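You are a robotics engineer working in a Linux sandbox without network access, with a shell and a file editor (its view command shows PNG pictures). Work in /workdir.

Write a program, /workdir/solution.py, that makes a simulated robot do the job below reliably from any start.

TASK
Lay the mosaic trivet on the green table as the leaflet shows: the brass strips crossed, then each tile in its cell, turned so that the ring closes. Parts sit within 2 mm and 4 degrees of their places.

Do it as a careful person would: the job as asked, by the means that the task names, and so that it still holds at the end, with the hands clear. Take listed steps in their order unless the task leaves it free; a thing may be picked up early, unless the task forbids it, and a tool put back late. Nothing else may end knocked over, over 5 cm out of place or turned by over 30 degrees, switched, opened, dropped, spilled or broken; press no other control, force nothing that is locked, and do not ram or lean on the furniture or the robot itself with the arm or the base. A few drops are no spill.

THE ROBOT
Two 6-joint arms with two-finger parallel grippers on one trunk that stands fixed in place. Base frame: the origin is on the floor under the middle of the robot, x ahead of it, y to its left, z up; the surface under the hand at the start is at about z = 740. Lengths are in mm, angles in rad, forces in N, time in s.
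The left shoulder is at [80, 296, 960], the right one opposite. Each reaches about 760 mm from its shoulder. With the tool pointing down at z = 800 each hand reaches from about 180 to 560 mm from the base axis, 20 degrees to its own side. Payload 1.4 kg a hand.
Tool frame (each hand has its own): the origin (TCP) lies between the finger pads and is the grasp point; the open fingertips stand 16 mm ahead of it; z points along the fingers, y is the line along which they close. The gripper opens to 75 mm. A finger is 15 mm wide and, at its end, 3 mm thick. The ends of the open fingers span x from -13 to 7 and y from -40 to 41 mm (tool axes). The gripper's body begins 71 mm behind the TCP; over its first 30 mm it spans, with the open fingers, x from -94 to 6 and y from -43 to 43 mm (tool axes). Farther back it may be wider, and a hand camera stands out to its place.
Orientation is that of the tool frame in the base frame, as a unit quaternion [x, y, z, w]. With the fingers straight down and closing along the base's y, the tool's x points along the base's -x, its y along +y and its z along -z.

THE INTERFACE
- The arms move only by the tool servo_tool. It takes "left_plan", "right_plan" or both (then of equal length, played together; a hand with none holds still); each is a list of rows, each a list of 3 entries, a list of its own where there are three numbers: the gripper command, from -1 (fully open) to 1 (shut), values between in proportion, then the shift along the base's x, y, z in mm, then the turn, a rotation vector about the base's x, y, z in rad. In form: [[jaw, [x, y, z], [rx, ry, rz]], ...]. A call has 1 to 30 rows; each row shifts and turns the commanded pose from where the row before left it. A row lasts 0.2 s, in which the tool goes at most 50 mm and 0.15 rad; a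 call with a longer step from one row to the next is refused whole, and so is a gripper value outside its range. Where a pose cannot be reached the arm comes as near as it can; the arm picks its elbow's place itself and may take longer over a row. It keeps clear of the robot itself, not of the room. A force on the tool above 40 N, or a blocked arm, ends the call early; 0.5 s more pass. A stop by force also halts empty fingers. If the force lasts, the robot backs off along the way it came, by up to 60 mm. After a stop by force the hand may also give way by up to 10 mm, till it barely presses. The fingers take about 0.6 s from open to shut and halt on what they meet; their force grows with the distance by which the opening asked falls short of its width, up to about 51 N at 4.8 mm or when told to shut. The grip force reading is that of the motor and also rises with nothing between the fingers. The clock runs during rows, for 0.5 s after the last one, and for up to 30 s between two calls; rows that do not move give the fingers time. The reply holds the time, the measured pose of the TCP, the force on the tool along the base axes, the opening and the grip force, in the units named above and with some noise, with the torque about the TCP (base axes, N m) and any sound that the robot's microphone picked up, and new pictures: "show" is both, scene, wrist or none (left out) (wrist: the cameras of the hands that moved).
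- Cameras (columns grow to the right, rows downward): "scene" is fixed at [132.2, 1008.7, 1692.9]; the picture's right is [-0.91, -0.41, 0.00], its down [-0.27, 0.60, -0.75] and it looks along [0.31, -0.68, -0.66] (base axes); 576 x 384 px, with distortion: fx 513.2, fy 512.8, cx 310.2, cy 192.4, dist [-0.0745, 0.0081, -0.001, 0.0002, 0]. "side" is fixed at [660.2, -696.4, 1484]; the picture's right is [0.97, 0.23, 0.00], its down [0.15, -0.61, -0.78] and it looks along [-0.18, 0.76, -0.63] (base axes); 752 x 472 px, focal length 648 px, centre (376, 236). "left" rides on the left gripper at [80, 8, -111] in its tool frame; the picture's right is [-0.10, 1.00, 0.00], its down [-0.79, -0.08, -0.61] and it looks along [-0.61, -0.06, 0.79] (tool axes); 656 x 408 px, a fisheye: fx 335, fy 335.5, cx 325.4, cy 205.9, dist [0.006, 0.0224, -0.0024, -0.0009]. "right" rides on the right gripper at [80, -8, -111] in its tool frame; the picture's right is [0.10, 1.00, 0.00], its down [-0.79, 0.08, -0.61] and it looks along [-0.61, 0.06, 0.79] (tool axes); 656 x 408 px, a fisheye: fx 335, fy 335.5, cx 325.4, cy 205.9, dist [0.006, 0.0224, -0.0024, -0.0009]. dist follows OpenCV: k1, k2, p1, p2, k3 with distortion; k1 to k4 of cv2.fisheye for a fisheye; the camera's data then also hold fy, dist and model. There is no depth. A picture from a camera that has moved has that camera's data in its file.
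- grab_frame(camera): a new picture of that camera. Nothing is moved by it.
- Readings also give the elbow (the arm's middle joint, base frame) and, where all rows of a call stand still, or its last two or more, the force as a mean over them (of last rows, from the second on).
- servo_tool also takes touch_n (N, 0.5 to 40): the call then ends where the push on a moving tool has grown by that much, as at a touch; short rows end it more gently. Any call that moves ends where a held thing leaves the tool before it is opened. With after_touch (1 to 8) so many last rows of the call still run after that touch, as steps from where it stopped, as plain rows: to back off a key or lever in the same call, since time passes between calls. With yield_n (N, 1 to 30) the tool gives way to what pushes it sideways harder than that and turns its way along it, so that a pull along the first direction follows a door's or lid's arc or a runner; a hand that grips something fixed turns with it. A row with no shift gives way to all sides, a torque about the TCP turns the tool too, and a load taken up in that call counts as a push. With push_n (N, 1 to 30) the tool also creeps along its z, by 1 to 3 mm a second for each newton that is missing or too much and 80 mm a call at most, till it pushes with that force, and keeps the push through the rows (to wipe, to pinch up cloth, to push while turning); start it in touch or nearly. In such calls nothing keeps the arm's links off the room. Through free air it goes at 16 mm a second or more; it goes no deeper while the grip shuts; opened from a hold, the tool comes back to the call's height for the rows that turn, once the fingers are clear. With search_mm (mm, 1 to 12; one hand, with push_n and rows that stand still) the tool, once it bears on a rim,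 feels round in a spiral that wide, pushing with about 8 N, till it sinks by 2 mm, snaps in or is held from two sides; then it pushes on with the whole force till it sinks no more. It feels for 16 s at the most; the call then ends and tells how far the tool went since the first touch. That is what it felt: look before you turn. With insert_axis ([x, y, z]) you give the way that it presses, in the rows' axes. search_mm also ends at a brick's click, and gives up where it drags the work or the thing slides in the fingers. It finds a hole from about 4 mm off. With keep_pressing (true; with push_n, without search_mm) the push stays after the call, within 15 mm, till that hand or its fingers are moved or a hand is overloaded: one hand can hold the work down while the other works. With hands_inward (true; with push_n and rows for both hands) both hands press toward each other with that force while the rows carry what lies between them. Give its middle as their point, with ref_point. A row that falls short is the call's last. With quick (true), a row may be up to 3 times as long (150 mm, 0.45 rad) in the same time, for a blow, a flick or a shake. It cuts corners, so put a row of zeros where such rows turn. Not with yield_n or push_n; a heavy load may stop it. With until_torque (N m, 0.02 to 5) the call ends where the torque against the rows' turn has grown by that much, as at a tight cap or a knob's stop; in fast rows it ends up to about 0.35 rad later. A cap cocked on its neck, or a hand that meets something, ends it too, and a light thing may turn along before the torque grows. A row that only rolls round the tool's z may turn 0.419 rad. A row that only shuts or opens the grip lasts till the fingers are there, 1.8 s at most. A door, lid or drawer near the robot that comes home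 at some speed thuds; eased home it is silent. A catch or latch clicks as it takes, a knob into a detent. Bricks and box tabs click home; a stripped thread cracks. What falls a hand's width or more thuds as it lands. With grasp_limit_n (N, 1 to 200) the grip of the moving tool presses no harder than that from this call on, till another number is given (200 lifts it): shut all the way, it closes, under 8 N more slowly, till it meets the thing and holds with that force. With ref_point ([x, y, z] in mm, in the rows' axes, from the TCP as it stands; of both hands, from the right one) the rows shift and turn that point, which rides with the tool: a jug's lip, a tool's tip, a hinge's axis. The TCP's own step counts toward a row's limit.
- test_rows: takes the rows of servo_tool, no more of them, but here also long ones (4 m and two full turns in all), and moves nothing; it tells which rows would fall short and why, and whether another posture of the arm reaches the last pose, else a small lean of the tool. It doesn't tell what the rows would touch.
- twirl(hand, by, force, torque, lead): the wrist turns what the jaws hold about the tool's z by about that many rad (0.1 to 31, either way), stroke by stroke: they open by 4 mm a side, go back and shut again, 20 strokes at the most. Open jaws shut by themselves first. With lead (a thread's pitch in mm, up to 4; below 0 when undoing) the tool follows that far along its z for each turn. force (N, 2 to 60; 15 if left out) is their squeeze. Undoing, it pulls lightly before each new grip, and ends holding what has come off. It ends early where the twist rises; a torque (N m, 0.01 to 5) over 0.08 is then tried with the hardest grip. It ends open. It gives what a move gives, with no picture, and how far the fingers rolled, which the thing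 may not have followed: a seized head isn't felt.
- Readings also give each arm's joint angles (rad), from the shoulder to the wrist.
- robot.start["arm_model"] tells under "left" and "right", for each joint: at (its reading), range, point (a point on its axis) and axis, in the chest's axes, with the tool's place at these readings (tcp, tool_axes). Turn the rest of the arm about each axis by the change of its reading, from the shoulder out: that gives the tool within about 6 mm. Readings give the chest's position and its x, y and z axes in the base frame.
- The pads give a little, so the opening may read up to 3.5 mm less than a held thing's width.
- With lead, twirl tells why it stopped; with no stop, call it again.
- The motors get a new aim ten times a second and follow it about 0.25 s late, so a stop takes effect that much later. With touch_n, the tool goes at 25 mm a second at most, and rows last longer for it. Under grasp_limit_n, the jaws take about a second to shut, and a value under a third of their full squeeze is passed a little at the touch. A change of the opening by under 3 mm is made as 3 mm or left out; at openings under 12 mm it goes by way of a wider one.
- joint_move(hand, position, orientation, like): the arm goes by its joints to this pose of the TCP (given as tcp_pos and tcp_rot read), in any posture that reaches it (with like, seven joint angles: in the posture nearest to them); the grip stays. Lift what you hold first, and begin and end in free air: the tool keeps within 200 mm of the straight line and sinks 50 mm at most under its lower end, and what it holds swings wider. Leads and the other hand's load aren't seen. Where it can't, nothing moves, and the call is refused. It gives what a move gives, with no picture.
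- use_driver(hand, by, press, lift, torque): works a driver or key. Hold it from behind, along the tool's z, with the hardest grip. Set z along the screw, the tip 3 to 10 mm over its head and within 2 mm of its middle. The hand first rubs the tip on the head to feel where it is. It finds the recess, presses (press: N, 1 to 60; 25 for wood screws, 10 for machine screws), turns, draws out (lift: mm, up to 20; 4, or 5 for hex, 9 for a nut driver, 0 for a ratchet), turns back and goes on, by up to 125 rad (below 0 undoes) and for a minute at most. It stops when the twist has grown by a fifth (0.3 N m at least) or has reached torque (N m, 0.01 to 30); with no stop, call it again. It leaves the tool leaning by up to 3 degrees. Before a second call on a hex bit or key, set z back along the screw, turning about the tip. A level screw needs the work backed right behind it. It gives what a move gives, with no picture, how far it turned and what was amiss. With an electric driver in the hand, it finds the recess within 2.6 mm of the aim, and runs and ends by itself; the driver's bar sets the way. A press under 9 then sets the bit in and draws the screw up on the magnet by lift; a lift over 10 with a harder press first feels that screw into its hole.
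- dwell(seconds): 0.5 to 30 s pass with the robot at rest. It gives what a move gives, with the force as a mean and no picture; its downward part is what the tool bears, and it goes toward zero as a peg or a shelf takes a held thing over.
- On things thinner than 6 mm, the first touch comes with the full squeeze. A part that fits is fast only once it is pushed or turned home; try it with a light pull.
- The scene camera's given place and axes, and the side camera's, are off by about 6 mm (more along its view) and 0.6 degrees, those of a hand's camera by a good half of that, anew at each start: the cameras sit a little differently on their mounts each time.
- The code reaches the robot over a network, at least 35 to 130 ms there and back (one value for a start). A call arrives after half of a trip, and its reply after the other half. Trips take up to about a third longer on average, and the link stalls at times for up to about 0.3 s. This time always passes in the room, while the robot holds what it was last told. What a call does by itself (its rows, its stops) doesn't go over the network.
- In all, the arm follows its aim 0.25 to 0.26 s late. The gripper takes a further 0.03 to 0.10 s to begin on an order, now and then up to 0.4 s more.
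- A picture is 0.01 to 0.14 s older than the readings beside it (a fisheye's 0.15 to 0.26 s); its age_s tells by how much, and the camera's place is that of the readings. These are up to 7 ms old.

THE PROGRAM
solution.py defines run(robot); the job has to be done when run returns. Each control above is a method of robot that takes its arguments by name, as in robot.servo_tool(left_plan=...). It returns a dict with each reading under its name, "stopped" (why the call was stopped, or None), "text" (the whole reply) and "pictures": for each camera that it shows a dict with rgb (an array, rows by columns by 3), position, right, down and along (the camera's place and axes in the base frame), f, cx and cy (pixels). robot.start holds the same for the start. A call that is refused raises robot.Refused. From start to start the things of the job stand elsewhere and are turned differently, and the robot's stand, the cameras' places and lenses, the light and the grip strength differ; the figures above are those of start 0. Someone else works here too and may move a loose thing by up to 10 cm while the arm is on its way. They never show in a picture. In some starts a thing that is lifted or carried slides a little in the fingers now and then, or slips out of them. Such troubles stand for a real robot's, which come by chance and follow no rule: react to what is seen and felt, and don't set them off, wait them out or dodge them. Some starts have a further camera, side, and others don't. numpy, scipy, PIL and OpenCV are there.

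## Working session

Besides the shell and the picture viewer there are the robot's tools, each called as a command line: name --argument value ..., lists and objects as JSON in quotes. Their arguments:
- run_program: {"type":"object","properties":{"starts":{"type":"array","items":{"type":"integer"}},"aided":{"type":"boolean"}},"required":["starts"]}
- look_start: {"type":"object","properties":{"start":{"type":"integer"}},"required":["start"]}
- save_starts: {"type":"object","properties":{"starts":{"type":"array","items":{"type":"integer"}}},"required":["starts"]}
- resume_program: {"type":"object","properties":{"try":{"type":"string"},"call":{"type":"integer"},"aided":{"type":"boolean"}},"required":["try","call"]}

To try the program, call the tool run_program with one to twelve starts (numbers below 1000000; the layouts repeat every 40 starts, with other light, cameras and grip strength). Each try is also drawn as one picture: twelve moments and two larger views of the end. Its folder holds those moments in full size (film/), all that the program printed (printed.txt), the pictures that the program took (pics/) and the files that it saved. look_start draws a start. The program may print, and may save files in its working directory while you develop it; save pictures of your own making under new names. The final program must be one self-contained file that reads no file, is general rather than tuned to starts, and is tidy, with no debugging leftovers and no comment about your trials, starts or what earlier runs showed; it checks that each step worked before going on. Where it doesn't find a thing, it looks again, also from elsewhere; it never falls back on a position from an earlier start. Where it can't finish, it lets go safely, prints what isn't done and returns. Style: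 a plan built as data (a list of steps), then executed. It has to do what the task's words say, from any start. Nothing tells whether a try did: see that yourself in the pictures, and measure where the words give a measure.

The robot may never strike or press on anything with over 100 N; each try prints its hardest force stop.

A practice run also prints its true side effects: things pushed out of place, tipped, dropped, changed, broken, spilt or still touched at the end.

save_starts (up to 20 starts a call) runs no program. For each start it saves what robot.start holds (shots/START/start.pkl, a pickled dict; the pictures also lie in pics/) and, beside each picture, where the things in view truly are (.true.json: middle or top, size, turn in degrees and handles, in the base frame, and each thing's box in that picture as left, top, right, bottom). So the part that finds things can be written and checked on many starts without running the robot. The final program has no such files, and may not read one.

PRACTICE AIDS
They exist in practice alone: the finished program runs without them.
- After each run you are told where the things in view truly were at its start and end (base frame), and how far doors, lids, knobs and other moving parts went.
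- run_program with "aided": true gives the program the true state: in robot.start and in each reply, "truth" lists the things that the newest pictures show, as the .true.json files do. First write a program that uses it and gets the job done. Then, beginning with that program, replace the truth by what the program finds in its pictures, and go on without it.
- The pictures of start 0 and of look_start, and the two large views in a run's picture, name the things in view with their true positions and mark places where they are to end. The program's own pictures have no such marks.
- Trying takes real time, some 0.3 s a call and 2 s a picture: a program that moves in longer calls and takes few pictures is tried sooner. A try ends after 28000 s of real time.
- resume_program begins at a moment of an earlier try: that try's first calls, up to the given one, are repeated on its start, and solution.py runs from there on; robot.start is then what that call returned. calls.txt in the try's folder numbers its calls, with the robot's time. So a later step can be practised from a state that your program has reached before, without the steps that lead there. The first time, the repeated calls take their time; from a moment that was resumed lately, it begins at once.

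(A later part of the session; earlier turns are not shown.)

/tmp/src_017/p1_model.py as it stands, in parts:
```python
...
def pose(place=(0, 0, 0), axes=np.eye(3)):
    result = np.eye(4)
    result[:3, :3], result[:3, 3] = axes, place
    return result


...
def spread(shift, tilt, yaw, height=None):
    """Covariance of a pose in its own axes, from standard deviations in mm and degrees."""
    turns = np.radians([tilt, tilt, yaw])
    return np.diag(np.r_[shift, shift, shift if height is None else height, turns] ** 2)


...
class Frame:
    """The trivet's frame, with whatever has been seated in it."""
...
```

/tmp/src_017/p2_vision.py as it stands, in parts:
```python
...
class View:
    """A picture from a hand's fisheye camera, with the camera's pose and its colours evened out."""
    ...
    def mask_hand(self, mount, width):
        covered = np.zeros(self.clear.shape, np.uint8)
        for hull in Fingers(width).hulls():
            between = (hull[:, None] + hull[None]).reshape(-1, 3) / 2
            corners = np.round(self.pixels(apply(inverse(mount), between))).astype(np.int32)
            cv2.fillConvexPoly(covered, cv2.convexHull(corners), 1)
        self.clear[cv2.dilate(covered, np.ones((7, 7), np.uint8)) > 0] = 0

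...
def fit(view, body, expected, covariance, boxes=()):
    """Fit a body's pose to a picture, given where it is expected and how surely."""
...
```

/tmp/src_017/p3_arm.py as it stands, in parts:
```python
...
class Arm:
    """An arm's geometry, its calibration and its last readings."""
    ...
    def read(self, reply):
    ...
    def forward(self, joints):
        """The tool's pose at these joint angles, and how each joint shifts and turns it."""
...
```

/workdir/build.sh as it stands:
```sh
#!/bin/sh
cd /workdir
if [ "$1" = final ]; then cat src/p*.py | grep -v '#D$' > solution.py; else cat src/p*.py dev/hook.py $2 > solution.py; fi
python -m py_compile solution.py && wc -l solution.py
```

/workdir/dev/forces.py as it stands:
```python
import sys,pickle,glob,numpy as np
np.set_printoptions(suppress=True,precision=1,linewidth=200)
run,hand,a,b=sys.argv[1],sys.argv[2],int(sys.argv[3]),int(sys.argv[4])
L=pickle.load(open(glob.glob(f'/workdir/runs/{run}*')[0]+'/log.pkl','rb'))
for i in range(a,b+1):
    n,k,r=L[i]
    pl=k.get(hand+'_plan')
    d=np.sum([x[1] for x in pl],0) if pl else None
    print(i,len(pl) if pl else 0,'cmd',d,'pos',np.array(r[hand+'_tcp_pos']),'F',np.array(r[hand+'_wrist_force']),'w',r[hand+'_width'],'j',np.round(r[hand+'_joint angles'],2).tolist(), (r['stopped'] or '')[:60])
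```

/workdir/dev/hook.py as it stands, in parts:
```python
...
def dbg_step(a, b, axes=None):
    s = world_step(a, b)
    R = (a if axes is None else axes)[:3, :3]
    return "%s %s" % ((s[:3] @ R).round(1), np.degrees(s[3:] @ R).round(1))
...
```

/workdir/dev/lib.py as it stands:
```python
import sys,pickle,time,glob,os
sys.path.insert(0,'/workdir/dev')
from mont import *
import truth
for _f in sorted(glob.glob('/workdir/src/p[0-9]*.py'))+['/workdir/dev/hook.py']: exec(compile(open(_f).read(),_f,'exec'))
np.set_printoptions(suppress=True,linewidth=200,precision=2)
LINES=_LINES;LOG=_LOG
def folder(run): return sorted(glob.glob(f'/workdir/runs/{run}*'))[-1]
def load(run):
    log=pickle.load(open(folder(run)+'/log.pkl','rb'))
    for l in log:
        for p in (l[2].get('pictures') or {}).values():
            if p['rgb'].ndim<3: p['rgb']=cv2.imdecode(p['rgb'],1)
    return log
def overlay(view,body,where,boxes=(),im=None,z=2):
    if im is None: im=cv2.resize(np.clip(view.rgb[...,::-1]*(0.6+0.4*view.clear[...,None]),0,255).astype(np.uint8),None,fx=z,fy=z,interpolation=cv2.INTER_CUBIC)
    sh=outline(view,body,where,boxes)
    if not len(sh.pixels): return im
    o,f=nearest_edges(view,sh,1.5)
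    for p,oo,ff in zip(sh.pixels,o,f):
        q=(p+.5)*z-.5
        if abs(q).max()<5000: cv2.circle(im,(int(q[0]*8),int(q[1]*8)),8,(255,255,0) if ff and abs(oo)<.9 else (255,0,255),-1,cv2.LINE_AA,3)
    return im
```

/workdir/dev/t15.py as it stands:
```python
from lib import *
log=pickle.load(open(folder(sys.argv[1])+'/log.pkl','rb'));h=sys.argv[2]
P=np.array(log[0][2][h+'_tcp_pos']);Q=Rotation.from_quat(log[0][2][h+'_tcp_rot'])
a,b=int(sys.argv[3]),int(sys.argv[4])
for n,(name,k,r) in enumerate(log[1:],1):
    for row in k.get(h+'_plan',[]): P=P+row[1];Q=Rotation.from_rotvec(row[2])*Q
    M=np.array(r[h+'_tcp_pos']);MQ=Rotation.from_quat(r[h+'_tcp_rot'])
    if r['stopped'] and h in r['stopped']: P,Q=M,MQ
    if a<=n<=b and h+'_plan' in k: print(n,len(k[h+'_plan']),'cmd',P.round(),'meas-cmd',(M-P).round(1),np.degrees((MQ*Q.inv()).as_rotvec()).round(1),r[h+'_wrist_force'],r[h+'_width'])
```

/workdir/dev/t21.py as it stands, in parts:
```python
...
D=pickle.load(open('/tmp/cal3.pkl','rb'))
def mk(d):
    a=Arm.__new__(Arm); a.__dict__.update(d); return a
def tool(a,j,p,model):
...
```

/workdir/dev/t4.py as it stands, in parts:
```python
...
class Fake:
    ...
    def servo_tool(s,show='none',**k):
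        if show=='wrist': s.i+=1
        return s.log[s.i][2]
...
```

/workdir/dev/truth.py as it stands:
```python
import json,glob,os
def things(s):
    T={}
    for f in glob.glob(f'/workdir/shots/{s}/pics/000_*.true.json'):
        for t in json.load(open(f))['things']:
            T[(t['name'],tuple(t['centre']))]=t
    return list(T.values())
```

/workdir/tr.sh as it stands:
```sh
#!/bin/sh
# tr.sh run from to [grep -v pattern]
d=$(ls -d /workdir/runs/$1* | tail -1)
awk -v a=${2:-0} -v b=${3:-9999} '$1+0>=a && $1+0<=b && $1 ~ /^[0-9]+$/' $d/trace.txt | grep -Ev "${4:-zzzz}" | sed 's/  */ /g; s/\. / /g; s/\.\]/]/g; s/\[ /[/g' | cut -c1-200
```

```bash
cd /workdir; ./tr.sh 017_start7 233 270 'frame sup|strip\?|tiles|errors'; python dev/forces.py 017_start7 right 235 241;  python dev/forces.py 017_start7 right 258 268; python dev/t15.py 017_start7 right 258 268
```

```text
233 SEAT sup 0.94 vis 0.85 [-0.2 -0.5 0.2] [0.9 0.6 -0.1] [0.3 0.6 0.8]
233 STEP teal tile
233 move teal tile right cost 23.0 False lean 45 back 17 twist 24 from [713 -34] to [340 0]
236 part sup 0.75 vis 1.00 [-4.9 7.4 2.3] [0.6 1.4 0.3]
238 glide [-1 -8 -13 4 2 1] [2.9 0.4 9.5] [-0 -1 -0 -2 -2 -1]
239 part sup 0.69 vis 1.00 [-2.7 1.1 0.5] [0.3 0.1 -0 ]
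239 align [0.7 -3.1 10 -0.1]
240 glide [-1 -4 10 -8 4 1] [-0.3 -1.2 -0.2] [0 4 7 -4 -3 -2]
240 align [-0.7 -1.1 -0.2 -0.3]
241 width 0.0
241 TROUBLE the teal tile isn't between the fingers
256 frame 8 [531.7 -90.8 751.8] 0.17315301652725645 [60.3 26.2 -3.4 -3.6]
256 strips []
256 move teal tile right cost 28.1 False lean 54 back 17 twist 12 from [733 -9] to [340 60]
259 part sup 0.80 vis 1.00 [-4.6 3.5 4.7] [-0.5 0.6 0.3]
261 glide [-2 -19 14 -13 6 -5] [3.7 -1.3 9 ] [0 2 2 -0 -2 -1]
262 part sup 0.82 vis 1.00 [0.5 1.7 -0.2] [0.2 0.2 0.5]
262 align [1.4 -2.2 10.5 -0.8]
263 glide [-0 3 -39 22 -4 -1] [2.2 1.6 10.2] [1 13 -6 7 -6 2]
263 align [2.8 0.8 10.4 0.2]
264 glide [-2 -8 -11 -4 1 -1] [4.1 0.4 10.9] [2 12 8 -1 -4 2]
264 align [4.2 -1 11.2 -0.1]
265 glide [-2 -19 10 -5 1 -1] [2.4 -0.8 9.9] [2 14 11 0 -4 2]
265 align [2.2 -1.6 10.2 -0.1]
266 glide [-1 -7 -13 3 3 -3] [3 0.2 9.8] [2 18 9 1 -4 2]
266 align [3 -0.9 10.1 -0.1]
267 glide [-1 -17 8 -7 -0 -2] [2.3 0.2 9.6] [3 19 11 1 -5 3]
267 align [2.4 -0.6 9.9 0 ]
268 glide [-1 -18 10 -11 1 -3] [2.8 -0 9.7] [3 22 10 2 -5 3]
268 TROUBLE the hand doesn't get to its place
235 12 cmd [201.8  40.6 -12.1] pos [684.1 -42.2 809. ] F [-2.9 -1.   0.8] w 75.0 j [0.39, 1.38, 0.0, 0.45, 0.5, 1.55, -0.01] 
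236 1 cmd [0 0 0] pos [685.7 -41.6 812.1] F [-1.2 -1.3  0.5] w 75.0 j [0.39, 1.38, 0.0, 0.44, 0.5, 1.55, -0.01] 
237 2 cmd [  6.1   4.3 -16.2] pos [692.  -37.7 798. ] F [-2.2 -1.1  1. ] w 75.0 j [0.39, 1.44, 0.0, 0.4, 0.46, 1.53, -0.0] 
238 17 cmd [  0.2   0.1 -21. ] pos [694.1 -38.5 778.7] F [0.1 0.2 0.1] w 75.0 j [0.38, 1.48, 0.0, 0.39, 0.43, 1.52, -0.0] 
239 1 cmd [0 0 0] pos [693.9 -38.6 778.3] F [0.3 0.4 0.9] w 75.0 j [0.38, 1.48, 0.0, 0.39, 0.43, 1.52, -0.0] 
240 14 cmd [-1.4  2.3 -6. ] pos [691.7 -37.3 768.2] F [ 0.7  0.7 -1.4] w 75.0 j [0.38, 1.48, 0.0, 0.41, 0.4, 1.53, -0.0] 
241 1 cmd [0 0 0] pos [691.2 -38.3 767.4] F [-2.5 -1.5  0.3] w 0.0 j [0.38, 1.48, 0.0, 0.42, 0.41, 1.53, -0.0] 
258 15 cmd [ 446.   290.7 -116.6] pos [701.5 -19.7 804.7] F [-2.7 -1.6  0.3] w 74.7 j [0.43, 1.37, 0.0, 0.58, 0.23, 1.68, 0.12] 
259 1 cmd [0 0 0] pos [701.7 -19.6 805.9] F [-3.2 -1.6  0.5] w 74.7 j [0.43, 1.37, 0.0, 0.58, 0.23, 1.68, 0.12] 
260 1 cmd [  0.7   5.5 -13.1] pos [706.8 -11.8 800.9] F [-0.2 -0.3  0. ] w 74.7 j [0.44, 1.46, 0.0, 0.43, 0.28, 1.68, 0.12] 
261 17 cmd [ -0.2  -0.1 -21. ] pos [705.5 -11.4 780. ] F [-1.3 -0.3  1.2] w 74.7 j [0.44, 1.5, 0.0, 0.41, 0.26, 1.67, 0.11] 
262 1 cmd [0 0 0] pos [705.5 -11.4 779.9] F [ 0.  -0.7  0.3] w 74.7 j [0.44, 1.5, 0.0, 0.41, 0.26, 1.67, 0.11] 
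263 14 cmd [-0.9  0.5 -6.4] pos [705.8  -8.4 779.8] F [-1.9 -0.6  3.9] w 74.7 j [0.44, 1.53, 0.0, 0.36, 0.28, 1.65, 0.11] 
264 14 cmd [-1.1 -0.7 -3.6] pos [707.5  -9.7 780.4] F [0.5 0.8 6.9] w 74.7 j [0.44, 1.52, 0.0, 0.39, 0.26, 1.66, 0.11] 
265 14 cmd [-1.3 -0.2 -2.8] pos [706.  -10.8 779.5] F [0.7 1.  5.2] w 74.7 j [0.44, 1.5, 0.0, 0.41, 0.26, 1.66, 0.11] 
266 14 cmd [-0.7  0.1 -2.1] pos [706.4  -9.9 779.5] F [ 1.8 -0.2  5.4] w 74.7 j [0.44, 1.52, 0.0, 0.39, 0.26, 1.66, 0.11] 
267 14 cmd [-0.6 -0.1 -1.7] pos [705.9  -9.8 779.2] F [1.4 1.3 6. ] w 74.7 j [0.44, 1.51, 0.0, 0.41, 0.26, 1.66, 0.11] 
268 14 cmd [-0.5 -0.1 -1.4] pos [706.3 -10.  779.3] F [2.  0.3 6.7] w 74.7 j [0.44, 1.51, 0.0, 0.41, 0.25, 1.66, 0.11] 
258 15 cmd [702. -17. 804.] meas-cmd [-0.1 -3.1  0.5] [ 0.   0.  -0.6] [-2.7, -1.6, 0.3] 74.7
259 1 cmd [702. -17. 804.] meas-cmd [ 0.1 -3.   1.7] [ 0.1 -0.1 -0.6] [-3.2, -1.6, 0.5] 74.7
260 1 cmd [702. -11. 791.] meas-cmd [ 4.5 -0.7  9.8] [ 0.4 -1.4 -0.2] [-0.2, -0.3, 0.0] 74.7
261 17 cmd [702. -11. 770.] meas-cmd [ 3.4 -0.2  9.9] [-0.  -0.9  0.1] [-1.3, -0.3, 1.2] 74.7
262 1 cmd [702. -11. 770.] meas-cmd [ 3.4 -0.2  9.8] [-0.  -0.9  0.1] [0.0, -0.7, 0.3] 74.7
263 14 cmd [701. -11. 764.] meas-cmd [ 4.5  2.3 16. ] [ 0.4 -1.1  0.4] [-1.9, -0.6, 3.9] 74.7
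264 14 cmd [700. -11. 760.] meas-cmd [ 7.3  1.7 20.3] [ 0.7 -2.   0.2] [0.5, 0.8, 6.9] 74.7
265 14 cmd [699. -12. 757.] meas-cmd [ 7.1  0.8 22.2] [ 0.5 -1.8  0. ] [0.7, 1.0, 5.2] 74.7
266 14 cmd [698. -11. 755.] meas-cmd [ 8.2  1.6 24.3] [ 0.5 -2.2  0.1] [1.8, -0.2, 5.4] 74.7
267 14 cmd [698. -12. 754.] meas-cmd [ 8.3  1.8 25.6] [ 0.7 -2.2  0.2] [1.4, 1.3, 6.0] 74.7
268 14 cmd [697. -12. 752.] meas-cmd [ 9.2  1.7 27.1] [ 0.7 -2.5  0.1] [2.0, 0.3, 6.7] 74.7
```

```bash
cd /workdir; cp solution.py /tmp/sol_017.py; cat > dev/ex10.py <<'E'
def _run(robot):
    z=[[0.2,[0,0,0],[0,0,0]]]
    for n in (1,1,5,10,20): robot.servo_tool(left_plan=z*n,show="wrist")
    for d in ([0,0,20],[0,0,-20],[-20,15,0],[20,-15,0],[-40,30,0],[40,-30,0]):
        robot.servo_tool(left_plan=[[0.2,list(np.array(d)/4),[0,0,0]]]*4+z*2,show="wrist")
    robot.servo_tool(left_plan=z*20,show="wrist")
E
./build.sh dev dev/ex10.py; sed -n 100,106p runs/017_start20/calls.txt | cut -c1-150
```

```text
1912 solution.py
100 305.0 s servo_tool
101 310.2 s servo_tool
102 314.5 s servo_tool
103 320.3 s servo_tool
104 321.2 s servo_tool
105 322.3 s servo_tool
106 324.1 s servo_tool
```

resume_program --try "017_start20" --call 103

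```text
start 20: the program ran to its end; ended at 347 s after 12 calls; force stops 1, the hardest at 40 N; side effects: none; picture: runs/018_start20/film.png
truly, at the start (base frame, mm): brass strip middle [371.0, -142.0, 741.0], turned -137.0 degrees; brass strip middle [428.0, -306.0, 745.0], turned 2.0 degrees; brass strip middle [488.0, -209.0, 753.0], turned 8.0 degrees; brass strip middle [493.0, -245.0, 753.0], turned 8.0 degrees; blue mosaic tile middle [665.0, 107.0, 746.0], turned 76.0 degrees; orange mosaic tile middle [576.0, 265.0, 746.0], turned -63.0 degrees; green mosaic tile middle [335.0, 123.0, 746.0], turned 38.0 degrees; red mosaic tile middle [621.0, -282.0, 746.0], turned -87.0 degrees; black mosaic tile middle [663.0, 260.0, 746.0], turned -68.0 degrees; teal mosaic tile middle [532.0, 155.0, 746.0], turned 170.0 degrees; yellow mosaic tile middle [642.0, -178.0, 746.0], turned 144.0 degrees; purple mosaic tile middle [310.0, 262.0, 746.0], turned 24.0 degrees; brown mosaic tile middle [434.0, 196.0, 746.0], turned 174.0 degrees; amber carafe middle [420.0, -380.0, 774.0], turned -90.0 degrees; walnut ring middle [460.0, -504.0, 745.0], turned -86.0 degrees; trivet frame middle [505.0, 10.0, 751.0], turned -90.0 degrees
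truly, at the end (base frame, mm): brass strip middle [371.0, -142.0, 741.0], turned -137.0 degrees; brass strip middle [507.0, 10.0, 757.0], turned 90.0 degrees; brass strip middle [488.0, -209.0, 753.0], turned 8.0 degrees; brass strip middle [493.0, -245.0, 753.0], turned 8.0 degrees; blue mosaic tile middle [665.0, 107.0, 746.0], turned 76.0 degrees; orange mosaic tile middle [576.0, 265.0, 746.0], turned -63.0 degrees; green mosaic tile middle [335.0, 123.0, 746.0], turned 38.0 degrees; red mosaic tile middle [621.0, -282.0, 746.0], turned -87.0 degrees; black mosaic tile middle [663.0, 260.0, 746.0], turned -68.0 degrees; teal mosaic tile middle [532.0, 155.0, 746.0], turned 170.0 degrees; yellow mosaic tile middle [642.0, -178.0, 746.0], turned 144.0 degrees; purple mosaic tile middle [310.0, 262.0, 746.0], turned 24.0 degrees; brown mosaic tile middle [434.0, 196.0, 746.0], turned 174.0 degrees; trivet frame middle [505.0, 10.0, 751.0], turned -90.0 degrees; strip holder middle [486.0, -192.0, 747.0], turned -82.0 degrees; amber carafe middle [420.0, -380.0, 774.0], turned -90.0 degrees
calls 13 pictures 12 cpu 1
```

```bash
cd /workdir; cat > dev/t26.py <<'E'
from t21 import *
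rows,P=pickle.load(open('/tmp/rows.pkl','rb'))
run='017_start20';A,O=D[run];a=mk(A['left']);p=P[run,'left']
m=[x['origin'][2] for x in pickle.load(open(folder(run)+'/fitargs.pkl','rb')) if x['origin'][1]=='left'][-1]
log=load('018_start20');F=Frame();W=pose((480.5,9.5,752))
for n,(nm,k,r) in enumerate(log):
    if 'left' not in r['pictures']: continue
    a.read(r);v=View(r['pictures']['left'],tool(a,a.joints,p[:-3],'bt')@m);v.mask_hand(m,a.width)
    s=max((fit(v,F,pose(np.array((14,-21,18))*f)@W,spread(8,3,2,6)) for f in (0,.5,1)),key=lambda s:s.support)
    print(n,r['time'],a.joints.round(2),'%.2f'%s.support,dbg_step(W,s.pose,np.eye(4)),r['left_wrist_force'],r['pictures']['left'].get('age_s'))
E
cd dev; python t26.py
```

```text
1 321.2 [ 0.69  1.15  0.75  1.17  0.91 -1.66] 0.98 [ 17.1 -14.3  16.7] [-2.7 -2.4  0.1] [-2.6, 2.0, -0.6] 0.221
2 322.0 [ 0.69  1.15  0.74  1.18  0.91 -1.66] 0.99 [ 5.3 -5.   1.4] [-0.4  0.5 -0.1] [-1.7, 1.7, 0.3] 0.189
3 323.7 [ 0.69  1.15  0.74  1.18  0.91 -1.66] 0.99 [ 4.8 -5.4  1. ] [-0.4  0.4 -0. ] [-3.5, 2.1, 0.4] 0.213
4 326.4 [ 0.69  1.15  0.74  1.18  0.91 -1.66] 0.99 [ 5.6 -5.2  1.3] [-0.4  0.4 -0.1] [-1.8, 1.7, 0.1] 0.191
5 331.0 [ 0.69  1.15  0.74  1.18  0.91 -1.66] 0.99 [ 4.9 -5.3  1. ] [-0.5  0.4  0. ] [-2.9, 1.8, -0.3] 0.219
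6 332.9 [ 0.7   1.14  0.67  1.2   0.91 -1.66] 0.98 [ 6.7 -6.8  2. ] [-0.3  0.8 -0.3] [-1.2, 1.9, -0.4] 0.198
7 334.7 [ 0.7   1.17  0.71  1.19  0.91 -1.66] 0.99 [ 6.9 -6.9  1.6] [-0.6  0.3  0. ] [0.2, -1.1, 0.4] 0.198
8 336.6 [ 0.7   1.03  1.01  1.04  0.91 -1.65] 0.99 [-7.6  6.3 -7.7] [ 0.9  2.1 -0.1] [1.2, -0.6, -0.2] 0.198
9 338.5 [ 0.7   1.16  0.75  1.17  0.91 -1.66] 0.99 [ 13.  -10.8  11.3] [-1.9 -1.4  0.1] [-2.2, 1.3, -0.2] 0.221
10 340.3 [ 0.7   0.93  1.23  0.94  0.91 -1.65] 0.29 [-18.8  -1.5 -11.6] [ 1.3 -0.3  1.5] [1.8, -1.1, -0.7] 0.201
11 342.2 [ 0.7   1.14  0.76  1.16  0.91 -1.66] 0.94 [ 18.6 -15.9  19.3] [-3.1 -2.8  0.1] [-2.8, 2.1, -0.8] 0.201
12 346.8 [ 0.7   1.14  0.75  1.16  0.91 -1.66] 0.99 [ 4.8 -4.8  0.9] [-0.5  0.4  0. ] [-2.8, 1.2, 0.1] 0.209
```

```bash
cd /workdir; cat > dev/ex10.py <<'E'
def _run(robot):
    z=[[0.2,[0,0,0],[0,0,0]]]
    d=np.array([10,-7.5,0])
    for n in (0,2,3,4,5,6,7,8,10):
        robot.servo_tool(left_plan=[[0.2,list(-d),[0,0,0]]]*4+z*14)
        robot.servo_tool(left_plan=[[0.2,list(d),[0,0,0]]]*4+z*n,show="wrist")
    for n in (1,2,3):
        robot.servo_tool(left_plan=[[0.2,list(-d),[0,0,0]]]*4+z*14)
        robot.servo_tool(left_plan=[[0.2,list(d),[0,0,0]]]*4)
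        robot.servo_tool(left_plan=z*n,show="wrist")
    for n in (0,3):
        robot.servo_tool(left_plan=[[0.2,list(-d),[0,0,0]]]*4+z*14)
        robot.servo_tool(left_plan=[[0.2,list(d/5),[0,0,0]]]*20+z*n,show="wrist")
E
./build.sh dev dev/ex10.py
```

```text
1919 solution.py
```

resume_program --try "017_start20" --call 103

```text
start 20: the program ran to its end; ended at 419 s after 31 calls; force stops 0; side effects: none; picture: runs/019_start20/film.png
truly, at the start (base frame, mm): brass strip middle [371.0, -142.0, 741.0], turned -137.0 degrees; brass strip middle [428.0, -306.0, 745.0], turned 2.0 degrees; brass strip middle [488.0, -209.0, 753.0], turned 8.0 degrees; brass strip middle [493.0, -245.0, 753.0], turned 8.0 degrees; blue mosaic tile middle [665.0, 107.0, 746.0], turned 76.0 degrees; orange mosaic tile middle [576.0, 265.0, 746.0], turned -63.0 degrees; green mosaic tile middle [335.0, 123.0, 746.0], turned 38.0 degrees; red mosaic tile middle [621.0, -282.0, 746.0], turned -87.0 degrees; black mosaic tile middle [663.0, 260.0, 746.0], turned -68.0 degrees; teal mosaic tile middle [532.0, 155.0, 746.0], turned 170.0 degrees; yellow mosaic tile middle [642.0, -178.0, 746.0], turned 144.0 degrees; purple mosaic tile middle [310.0, 262.0, 746.0], turned 24.0 degrees; brown mosaic tile middle [434.0, 196.0, 746.0], turned 174.0 degrees; amber carafe middle [420.0, -380.0, 774.0], turned -90.0 degrees; walnut ring middle [460.0, -504.0, 745.0], turned -86.0 degrees; trivet frame middle [505.0, 10.0, 751.0], turned -90.0 degrees
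truly, at the end (base frame, mm): brass strip middle [371.0, -142.0, 741.0], turned -137.0 degrees; brass strip middle [507.0, 10.0, 757.0], turned 90.0 degrees; brass strip middle [488.0, -209.0, 753.0], turned 8.0 degrees; brass strip middle [493.0, -245.0, 753.0], turned 8.0 degrees; blue mosaic tile middle [665.0, 107.0, 746.0], turned 76.0 degrees; orange mosaic tile middle [576.0, 265.0, 746.0], turned -63.0 degrees; green mosaic tile middle [335.0, 123.0, 746.0], turned 38.0 degrees; red mosaic tile middle [621.0, -282.0, 746.0], turned -87.0 degrees; black mosaic tile middle [663.0, 260.0, 746.0], turned -68.0 degrees; teal mosaic tile middle [532.0, 155.0, 746.0], turned 170.0 degrees; yellow mosaic tile middle [642.0, -178.0, 746.0], turned 144.0 degrees; purple mosaic tile middle [310.0, 262.0, 746.0], turned 24.0 degrees; brown mosaic tile middle [434.0, 196.0, 746.0], turned 174.0 degrees; trivet frame middle [505.0, 10.0, 751.0], turned -90.0 degrees; strip holder middle [486.0, -192.0, 747.0], turned -82.0 degrees; amber carafe middle [420.0, -380.0, 774.0], turned -90.0 degrees
calls 32 pictures 14 cpu 1
```

```bash
cd /workdir/dev; sed -i 's/018_start20/019_start20/' t26.py; python t26.py
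```

```text
2 326.0 [ 0.7   1.16  0.73  1.16  0.91 -1.66] 0.98 [ 18.  -15.3  18.5] [-2.7 -2.4  0.2] [-2.5, 1.6, 0.0] 0.218
4 332.1 [ 0.7   1.16  0.73  1.18  0.91 -1.66] 0.93 [ 22.1 -17.3  22.2] [-3.5 -3.3  0.2] [-2.5, 1.5, -0.1] 0.193
6 338.4 [ 0.7   1.16  0.75  1.17  0.91 -1.66] 0.95 [ 18.5 -15.3  19.2] [-2.9 -2.7  0.1] [-2.9, 2.2, -0.2] 0.195
8 344.9 [ 0.7   1.16  0.73  1.18  0.91 -1.66] 0.96 [ 18.6 -14.1  16.3] [-2.8 -2.5  0.1] [-2.4, 2.3, 0.5] 0.209
10 351.6 [ 0.7   1.15  0.75  1.17  0.9  -1.66] 0.99 [ 12.5 -10.   10. ] [-1.8 -1.3  0.2] [-2.3, 1.9, -0.2] 0.22
12 358.4 [ 0.7   1.15  0.75  1.16  0.9  -1.66] 0.99 [ 7.9 -7.   4.9] [-1.1 -0.3  0.2] [-2.3, 1.4, 0.0] 0.22
14 365.5 [ 0.7   1.16  0.72  1.19  0.9  -1.66] 0.99 [10.6 -7.7  6.5] [-1.2 -0.6  0.2] [-1.5, 2.1, 0.4] 0.206
16 372.8 [ 0.7   1.16  0.71  1.19  0.9  -1.66] 0.99 [ 8.9 -6.   3.5] [-0.8  0.1  0.1] [-2.1, 1.8, 0.2] 0.206
18 380.5 [ 0.7   1.16  0.73  1.18  0.9  -1.66] 0.97 [ 6.4 -4.4  1.2] [-0.5  0.4  0.1] [-2.5, 1.4, -0.3] 0.218
21 387.0 [ 0.7   1.16  0.73  1.18  0.9  -1.66] 0.97 [ 18.6 -13.9  16.9] [-2.8 -2.5  0.2] [-3.3, 1.7, -0.4] 0.196
24 393.8 [ 0.7   1.17  0.7   1.2   0.9  -1.66] 0.94 [ 22.  -15.8  19.7] [-3.2 -3.   0.3] [-2.7, 1.5, -0.2] 0.216
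27 400.6 [ 0.7   1.15  0.74  1.18  0.9  -1.66] 0.99 [10.9 -7.8  7.2] [-1.4 -0.8  0.2] [-2.9, 1.1, 0.3] 0.206
29 409.5 [ 0.7   1.16  0.74  1.17  0.9  -1.66] 0.99 [ 5.7 -5.1  2.8] [-0.6  0.3  0.1] [-2.1, 0.8, 0.4] 0.193
31 419.0 [ 0.7   1.17  0.73  1.18  0.9  -1.66] 0.99 [ 6.4 -4.2  1.2] [-0.5  0.4  0.3] [-1.5, 1.0, 0.4] 0.195
```

```bash
cd /workdir/dev; cat > t27.py <<'E'
from lib import *
out=[]
for s in range(30):
    T=truth.things(s)
    for t in T:
        if 'tile' in t['name']:
            c=np.array(t['centre'][:2]);ds=[c-(80,296),c-(80,-296)];d=min(ds,key=np.linalg.norm)
            az=np.degrees(np.arctan2(d[1],d[0]));off=(t['yaw']-az+45)%90-45
            if np.linalg.norm(d)>640: out.append((round(np.linalg.norm(d)),s,t['name'][:6],c.tolist(),round(off)))
for o in sorted(out,reverse=True): print(o)
print([ (s,sum('tile' in t['name'] for t in truth.things(s))) for s in range(30)])
st=pickle.load(open('/workdir/shots/0/start.pkl','rb'));print(st['arm_model']['left']['range'],st['arm_model']['left']['point'],st['arm_model']['left']['at'])
a=Arm(st,'left')
for e in (0.0,0.1,0.2,0.3,0.4,0.5,0.6,0.8):
    T,J=a.forward(np.array([0,1.3,e,0,1.57,0]));W=T[:3,3]-167*T[:3,2];print(e,np.linalg.norm(W-a.pivots[1]),a.pivots[1])
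E
python t27.py
```

```text
(707, 6, 'orange', [784.0, 232.0], 44)
(689, 15, 'orange', [761.0, 191.0], 23)
(684, 7, 'teal m', [711.0, -33.0], -20)
(672, 26, 'teal m', [752.0, 282.0], 6)
(657, 0, 'yellow', [677.0, -22.0], -35)
(656, 8, 'orange', [736.0, 279.0], 34)
(651, 15, 'purple', [680.0, 43.0], 34)
(651, 8, 'red mo', [667.0, -14.0], 41)
(651, 3, 'yellow', [664.0, -9.0], -22)
(650, 24, 'yellow', [669.0, -20.0], 13)
(648, 4, 'yellow', [706.0, -130.0], -36)
(645, 18, 'yellow', [669.0, -32.0], -16)
(642, 19, 'black ', [684.0, 77.0], -21)
(642, 2, 'black ', [664.0, 30.0], 8)
[(0, 9), (1, 9), (2, 9), (3, 9), (4, 9), (5, 0), (6, 9), (7, 9), (8, 9), (9, 9), (10, 9), (11, 9), (12, 0), (13, 9), (14, 9), (15, 9), (16, 0), (17, 9), (18, 9), (19, 9), (20, 9), (21, 9), (22, 9), (23, 0), (24, 9), (25, 0), (26, 9), (27, 9), (28, 9), (29, 9)]
[[-2.58309, 3.01942], [-1.53589, 2.05949], [0.0, 0.0], [0.03491, 3.05433], [-1.53589, 1.53589], [0.03491, 3.10669], [-2.05949, 2.05949]] [[60.0, 300.0, -40.9], [79.7, 296.4, 0.0], [79.7, 296.4, 0.0], [101.6, 292.3, 263.1], [348.9, 247.0, 242.3], [388.2, 239.8, 168.6], [349.6, 246.7, 133.0]] [0.18134, 0.08465, 0.0, 1.80886, 1.24128, 1.56416, 0.17279]
0.0 582.8812216536516 [ 79.46 296.58 960.  ]
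0.1 582.8852644045319 [ 79.46 296.58 960.  ]
0.2 581.4451306957055 [ 79.46 296.58 960.  ]
0.3 578.5645151163045 [ 79.46 296.58 960.  ]
0.4 574.2508105938336 [ 79.46 296.58 960.  ]
0.5 568.5150952940976 [ 79.46 296.58 960.  ]
0.6 561.372113375896 [ 79.46 296.58 960.  ]
0.8 542.9415023177983 [ 79.46 296.58 960.  ]
```

```bash
cd /workdir; ./tr.sh 017_start19 138 175 'strip\?|tiles|errors|glide' | cut -c1-120; echo; ./tr.sh 017_start17 86 94 'strip\?|tiles|errors|glide'| cut -c1-120;  ./tr.sh 017_start17 119 152 'strip\?|tiles|errors|glide|frame sup'| cut -c1-120
```

```text
138 align [-0.3 0.6 -2.2 0 ]
139 align [-1.9 -0.7 -2.1 0.1]
140 width 49.1
143 held sup 0.65 vis 0.71 [-0 7.9 2.7] [-4.9 -0.1 -0.9]
143 held sup 0.26 vis 0.78 [3.7 14.5 -4.5] [0.5 -0.4 8.8]
143 frame sup 0.75 vis 1.00 chi 7.0
145 frame sup 0.71 vis 0.90 chi 15.9
145 align [-6.1 3.2 -3.6 -0.1]
146 align [-0.8 -0.6 -3.4 -0.1]
147 went lead [4.9 0.8 6.2] [3.9 0.4 10.1] [4 -5.1 0.4] [-1 -1] 49.1
148 went lead [2.1 -2.8 6.6] [1.6 -2.6 7.3] [0.2 -1.6 0.6] [-1 -1] 49.1
151 held sup 0.40 vis 0.79 [1 -1.8 -2.3] [2.2 0.3 -0.3]
151 held sup 0.21 vis 0.76 [0.5 0.1 -0.6] [-0.6 -5.5 3 ]
151 frame sup 0.73 vis 0.94 chi 6.1
153 frame sup 0.69 vis 0.92 chi 7.7
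153 align [-4.2 2.1 -3.8 0.2]
154 align [-0.5 1.7 -4 -0.1]
155 went lead [3.8 0.7 7.1] [2.9 0.3 10.9] [4 -4.7 0.3] [-1 -1] 49.1
156 went lead [1.9 -3 7.3] [1.5 -2.7 7.8] [-0.1 -1.4 0.7] [-1 -1] 49.1
159 held sup 0.26 vis 0.82 [-1.9 2.6 -5.7] [1.9 -0.5 -0.4]
159 held sup 0.30 vis 0.85 [-4.7 -3.6 -7 ] [1.1 -0.9 1.5]
159 frame sup 0.70 vis 0.95 chi 4.6
161 frame sup 0.65 vis 0.92 chi 6.4
161 align [-5.2 0.8 -1.6 0.3]
162 align [-0.6 -0.5 -3.7 0.1]
163 went lead [2.9 1.1 6.7] [2.1 0.5 10.6] [4.2 -4.9 0.3] [-1 -1] 49.1
164 went lead [2.7 -2.4 7.2] [2.3 -2 7.7] [0 -1.2 0.8] [-1 -1] 49.1
167 held sup 0.24 vis 0.79 [2.5 1.2 -2.6] [-1.3 -0.4 1 ]
167 held sup 0.37 vis 0.85 [-5.3 -4.8 -6.1] [3.5 -0.4 1.1]
167 frame sup 0.69 vis 0.95 chi 4.9
169 frame sup 0.66 vis 0.92 chi 6.1
169 align [-3.8 1.1 1.3 0.4]
170 align [-0.2 -0.3 -0.2 0.2]
171 went lead [4.6 0.4 7.2] [3.7 -0.1 11.1] [4.1 -5 0.4] [-1 -1] 49.1
172 went lead [2.7 -2.2 6.9] [2.3 -2 7.6] [0.1 -1.5 0.5] [-1 -1] 49.1
174 TROUBLE the black tile doesn't go in

 86 part sup 0.94 vis 1.00 [0.3 -1.9 -0.7] [0 0.1 -0.6]
 88 touch -0.6
 89 part sup 0.89 vis 1.00 [-0 -0.4 -0.2] [0 0.3 0.1]
 89 align [2.3 0.8 -2.9 -0.1]
 90 align [-0.8 -0.4 -0.2 0.1]
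 91 width 1.9
 93 STOPPED stopped in row 1 (right hand): the held thing left the tool; the commanded pose is now the measured one
 93 TROUBLE stopped in row 1 (right hand): the held thing left the tool; the commanded pose is now the measured one
119 align [0.4 -0.1 0.8 0.2]
120 width 1.9
123 held sup 0.43 vis 0.41 [-2.1 -0.5 -0.4] [-0 -0.3 0.1]
123 held sup 0.40 vis 0.43 [2.1 -2.9 0.1] [0 1.5 0.9]
125 align [-1.7 -1.9 -3.9 0.2]
126 align [-0.5 -0.7 -0.3 0.2]
127 went lead [5.5 1.2 4.8] [4.9 0.7 11.1] [0.2 -4.3 -0.3] [-1 0] 1.9
128 went lead [6.2 4.7 5.1] [5.9 3.7 8.4] [0.9 -2.3 -0.6] [-1 0] 1.9
131 held sup 0.43 vis 0.41 [-2.5 -1 -0.8] [-0 -0.3 -0.2]
131 held sup 0.43 vis 0.43 [-0.4 -2.9 -0.7] [0 0.8 -0.9]
133 align [1.4 0.2 -0.3 -0.4]
134 went lead [5.2 1.9 5.2] [4.6 1.1 11.6] [0.5 -4.4 -0.5] [-1 0] 1.9
135 went lead [5.7 5.2 5.5] [5.4 4.2 8.6] [0.9 -2.2 -0.6] [-1 0] 1.9
138 held sup 0.37 vis 0.43 [1 -2.9 -0.3] [0 0.1 0.6]
138 held sup 0.43 vis 0.44 [0.2 -3 1.2] [0 -1.1 -1.1]
140 align [0.3 1 0.4 -0.5]
141 went lead [5.6 1 5.7] [5 0.8 11.8] [0.2 -4.3 -0.1] [-1 0] 1.9
142 went lead [5.6 5.1 5.5] [5.4 4.4 8.7] [0.8 -2.2 -0.4] [-1 0] 1.9
145 held sup 0.52 vis 0.39 [0.1 -0.7 -0.9] [-0 -0.3 0.2]
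145 held sup 0.41 vis 0.43 [0.2 -3 0.3] [0 -0.9 -1.2]
147 align [1.1 -1.5 -0.5 -0.2]
148 align [-0.9 -0.8 -0.2 0.1]
149 went lead [2.9 -2.6 2.3] [2.4 -2.4 7.5] [-0.5 -3.6 0.1] [-1 0] 1.9
150 went lead [0.4 -1.9 -2.6] [0.3 -2.1 -1.4] [-0.6 -0.8 -0.2] [-1 0] 1.9
```

```bash
cd /workdir; ./tr.sh 017_start19 130 138 'strip\?|tiles|errors' | cut -c1-120; python dev/pics2.py 017s19:134,137,143,151 017s17:123,94 z=1 c=2
```

```text
130 frame sup 0.77 vis 0.80 chi 0.3
130 SEAT sup 0.87 vis 0.85 [-0.1 0.1 0.1] [-0 -0.2 -0.1] [0.1 0.2 0.4]
130 STEP black tile
130 move black tile left cost 10.4 True lean 50 back 0 twist 0 from [687 75] to [530 -90]
134 part sup 0.83 vis 1.00 [-2.2 -3.9 4 ] [-0.8 0.1 -0 ]
136 glide [1 7 6 -8 -0 1] [-1.6 0 -5.5] [0 0 0 0 0 0]
137 part sup 0.80 vis 1.00 [-0.6 -7.6 -2.4] [5.4 -0.1 0.8]
137 align [-9.2 -0.3 -2 -0.8]
138 glide [-1 5 -2 -3 -2 -0] [0.2 0.6 -2.2] [-0 -4 -3 4 0 -0]
138 align [-0.3 0.6 -2.2 0 ]
```

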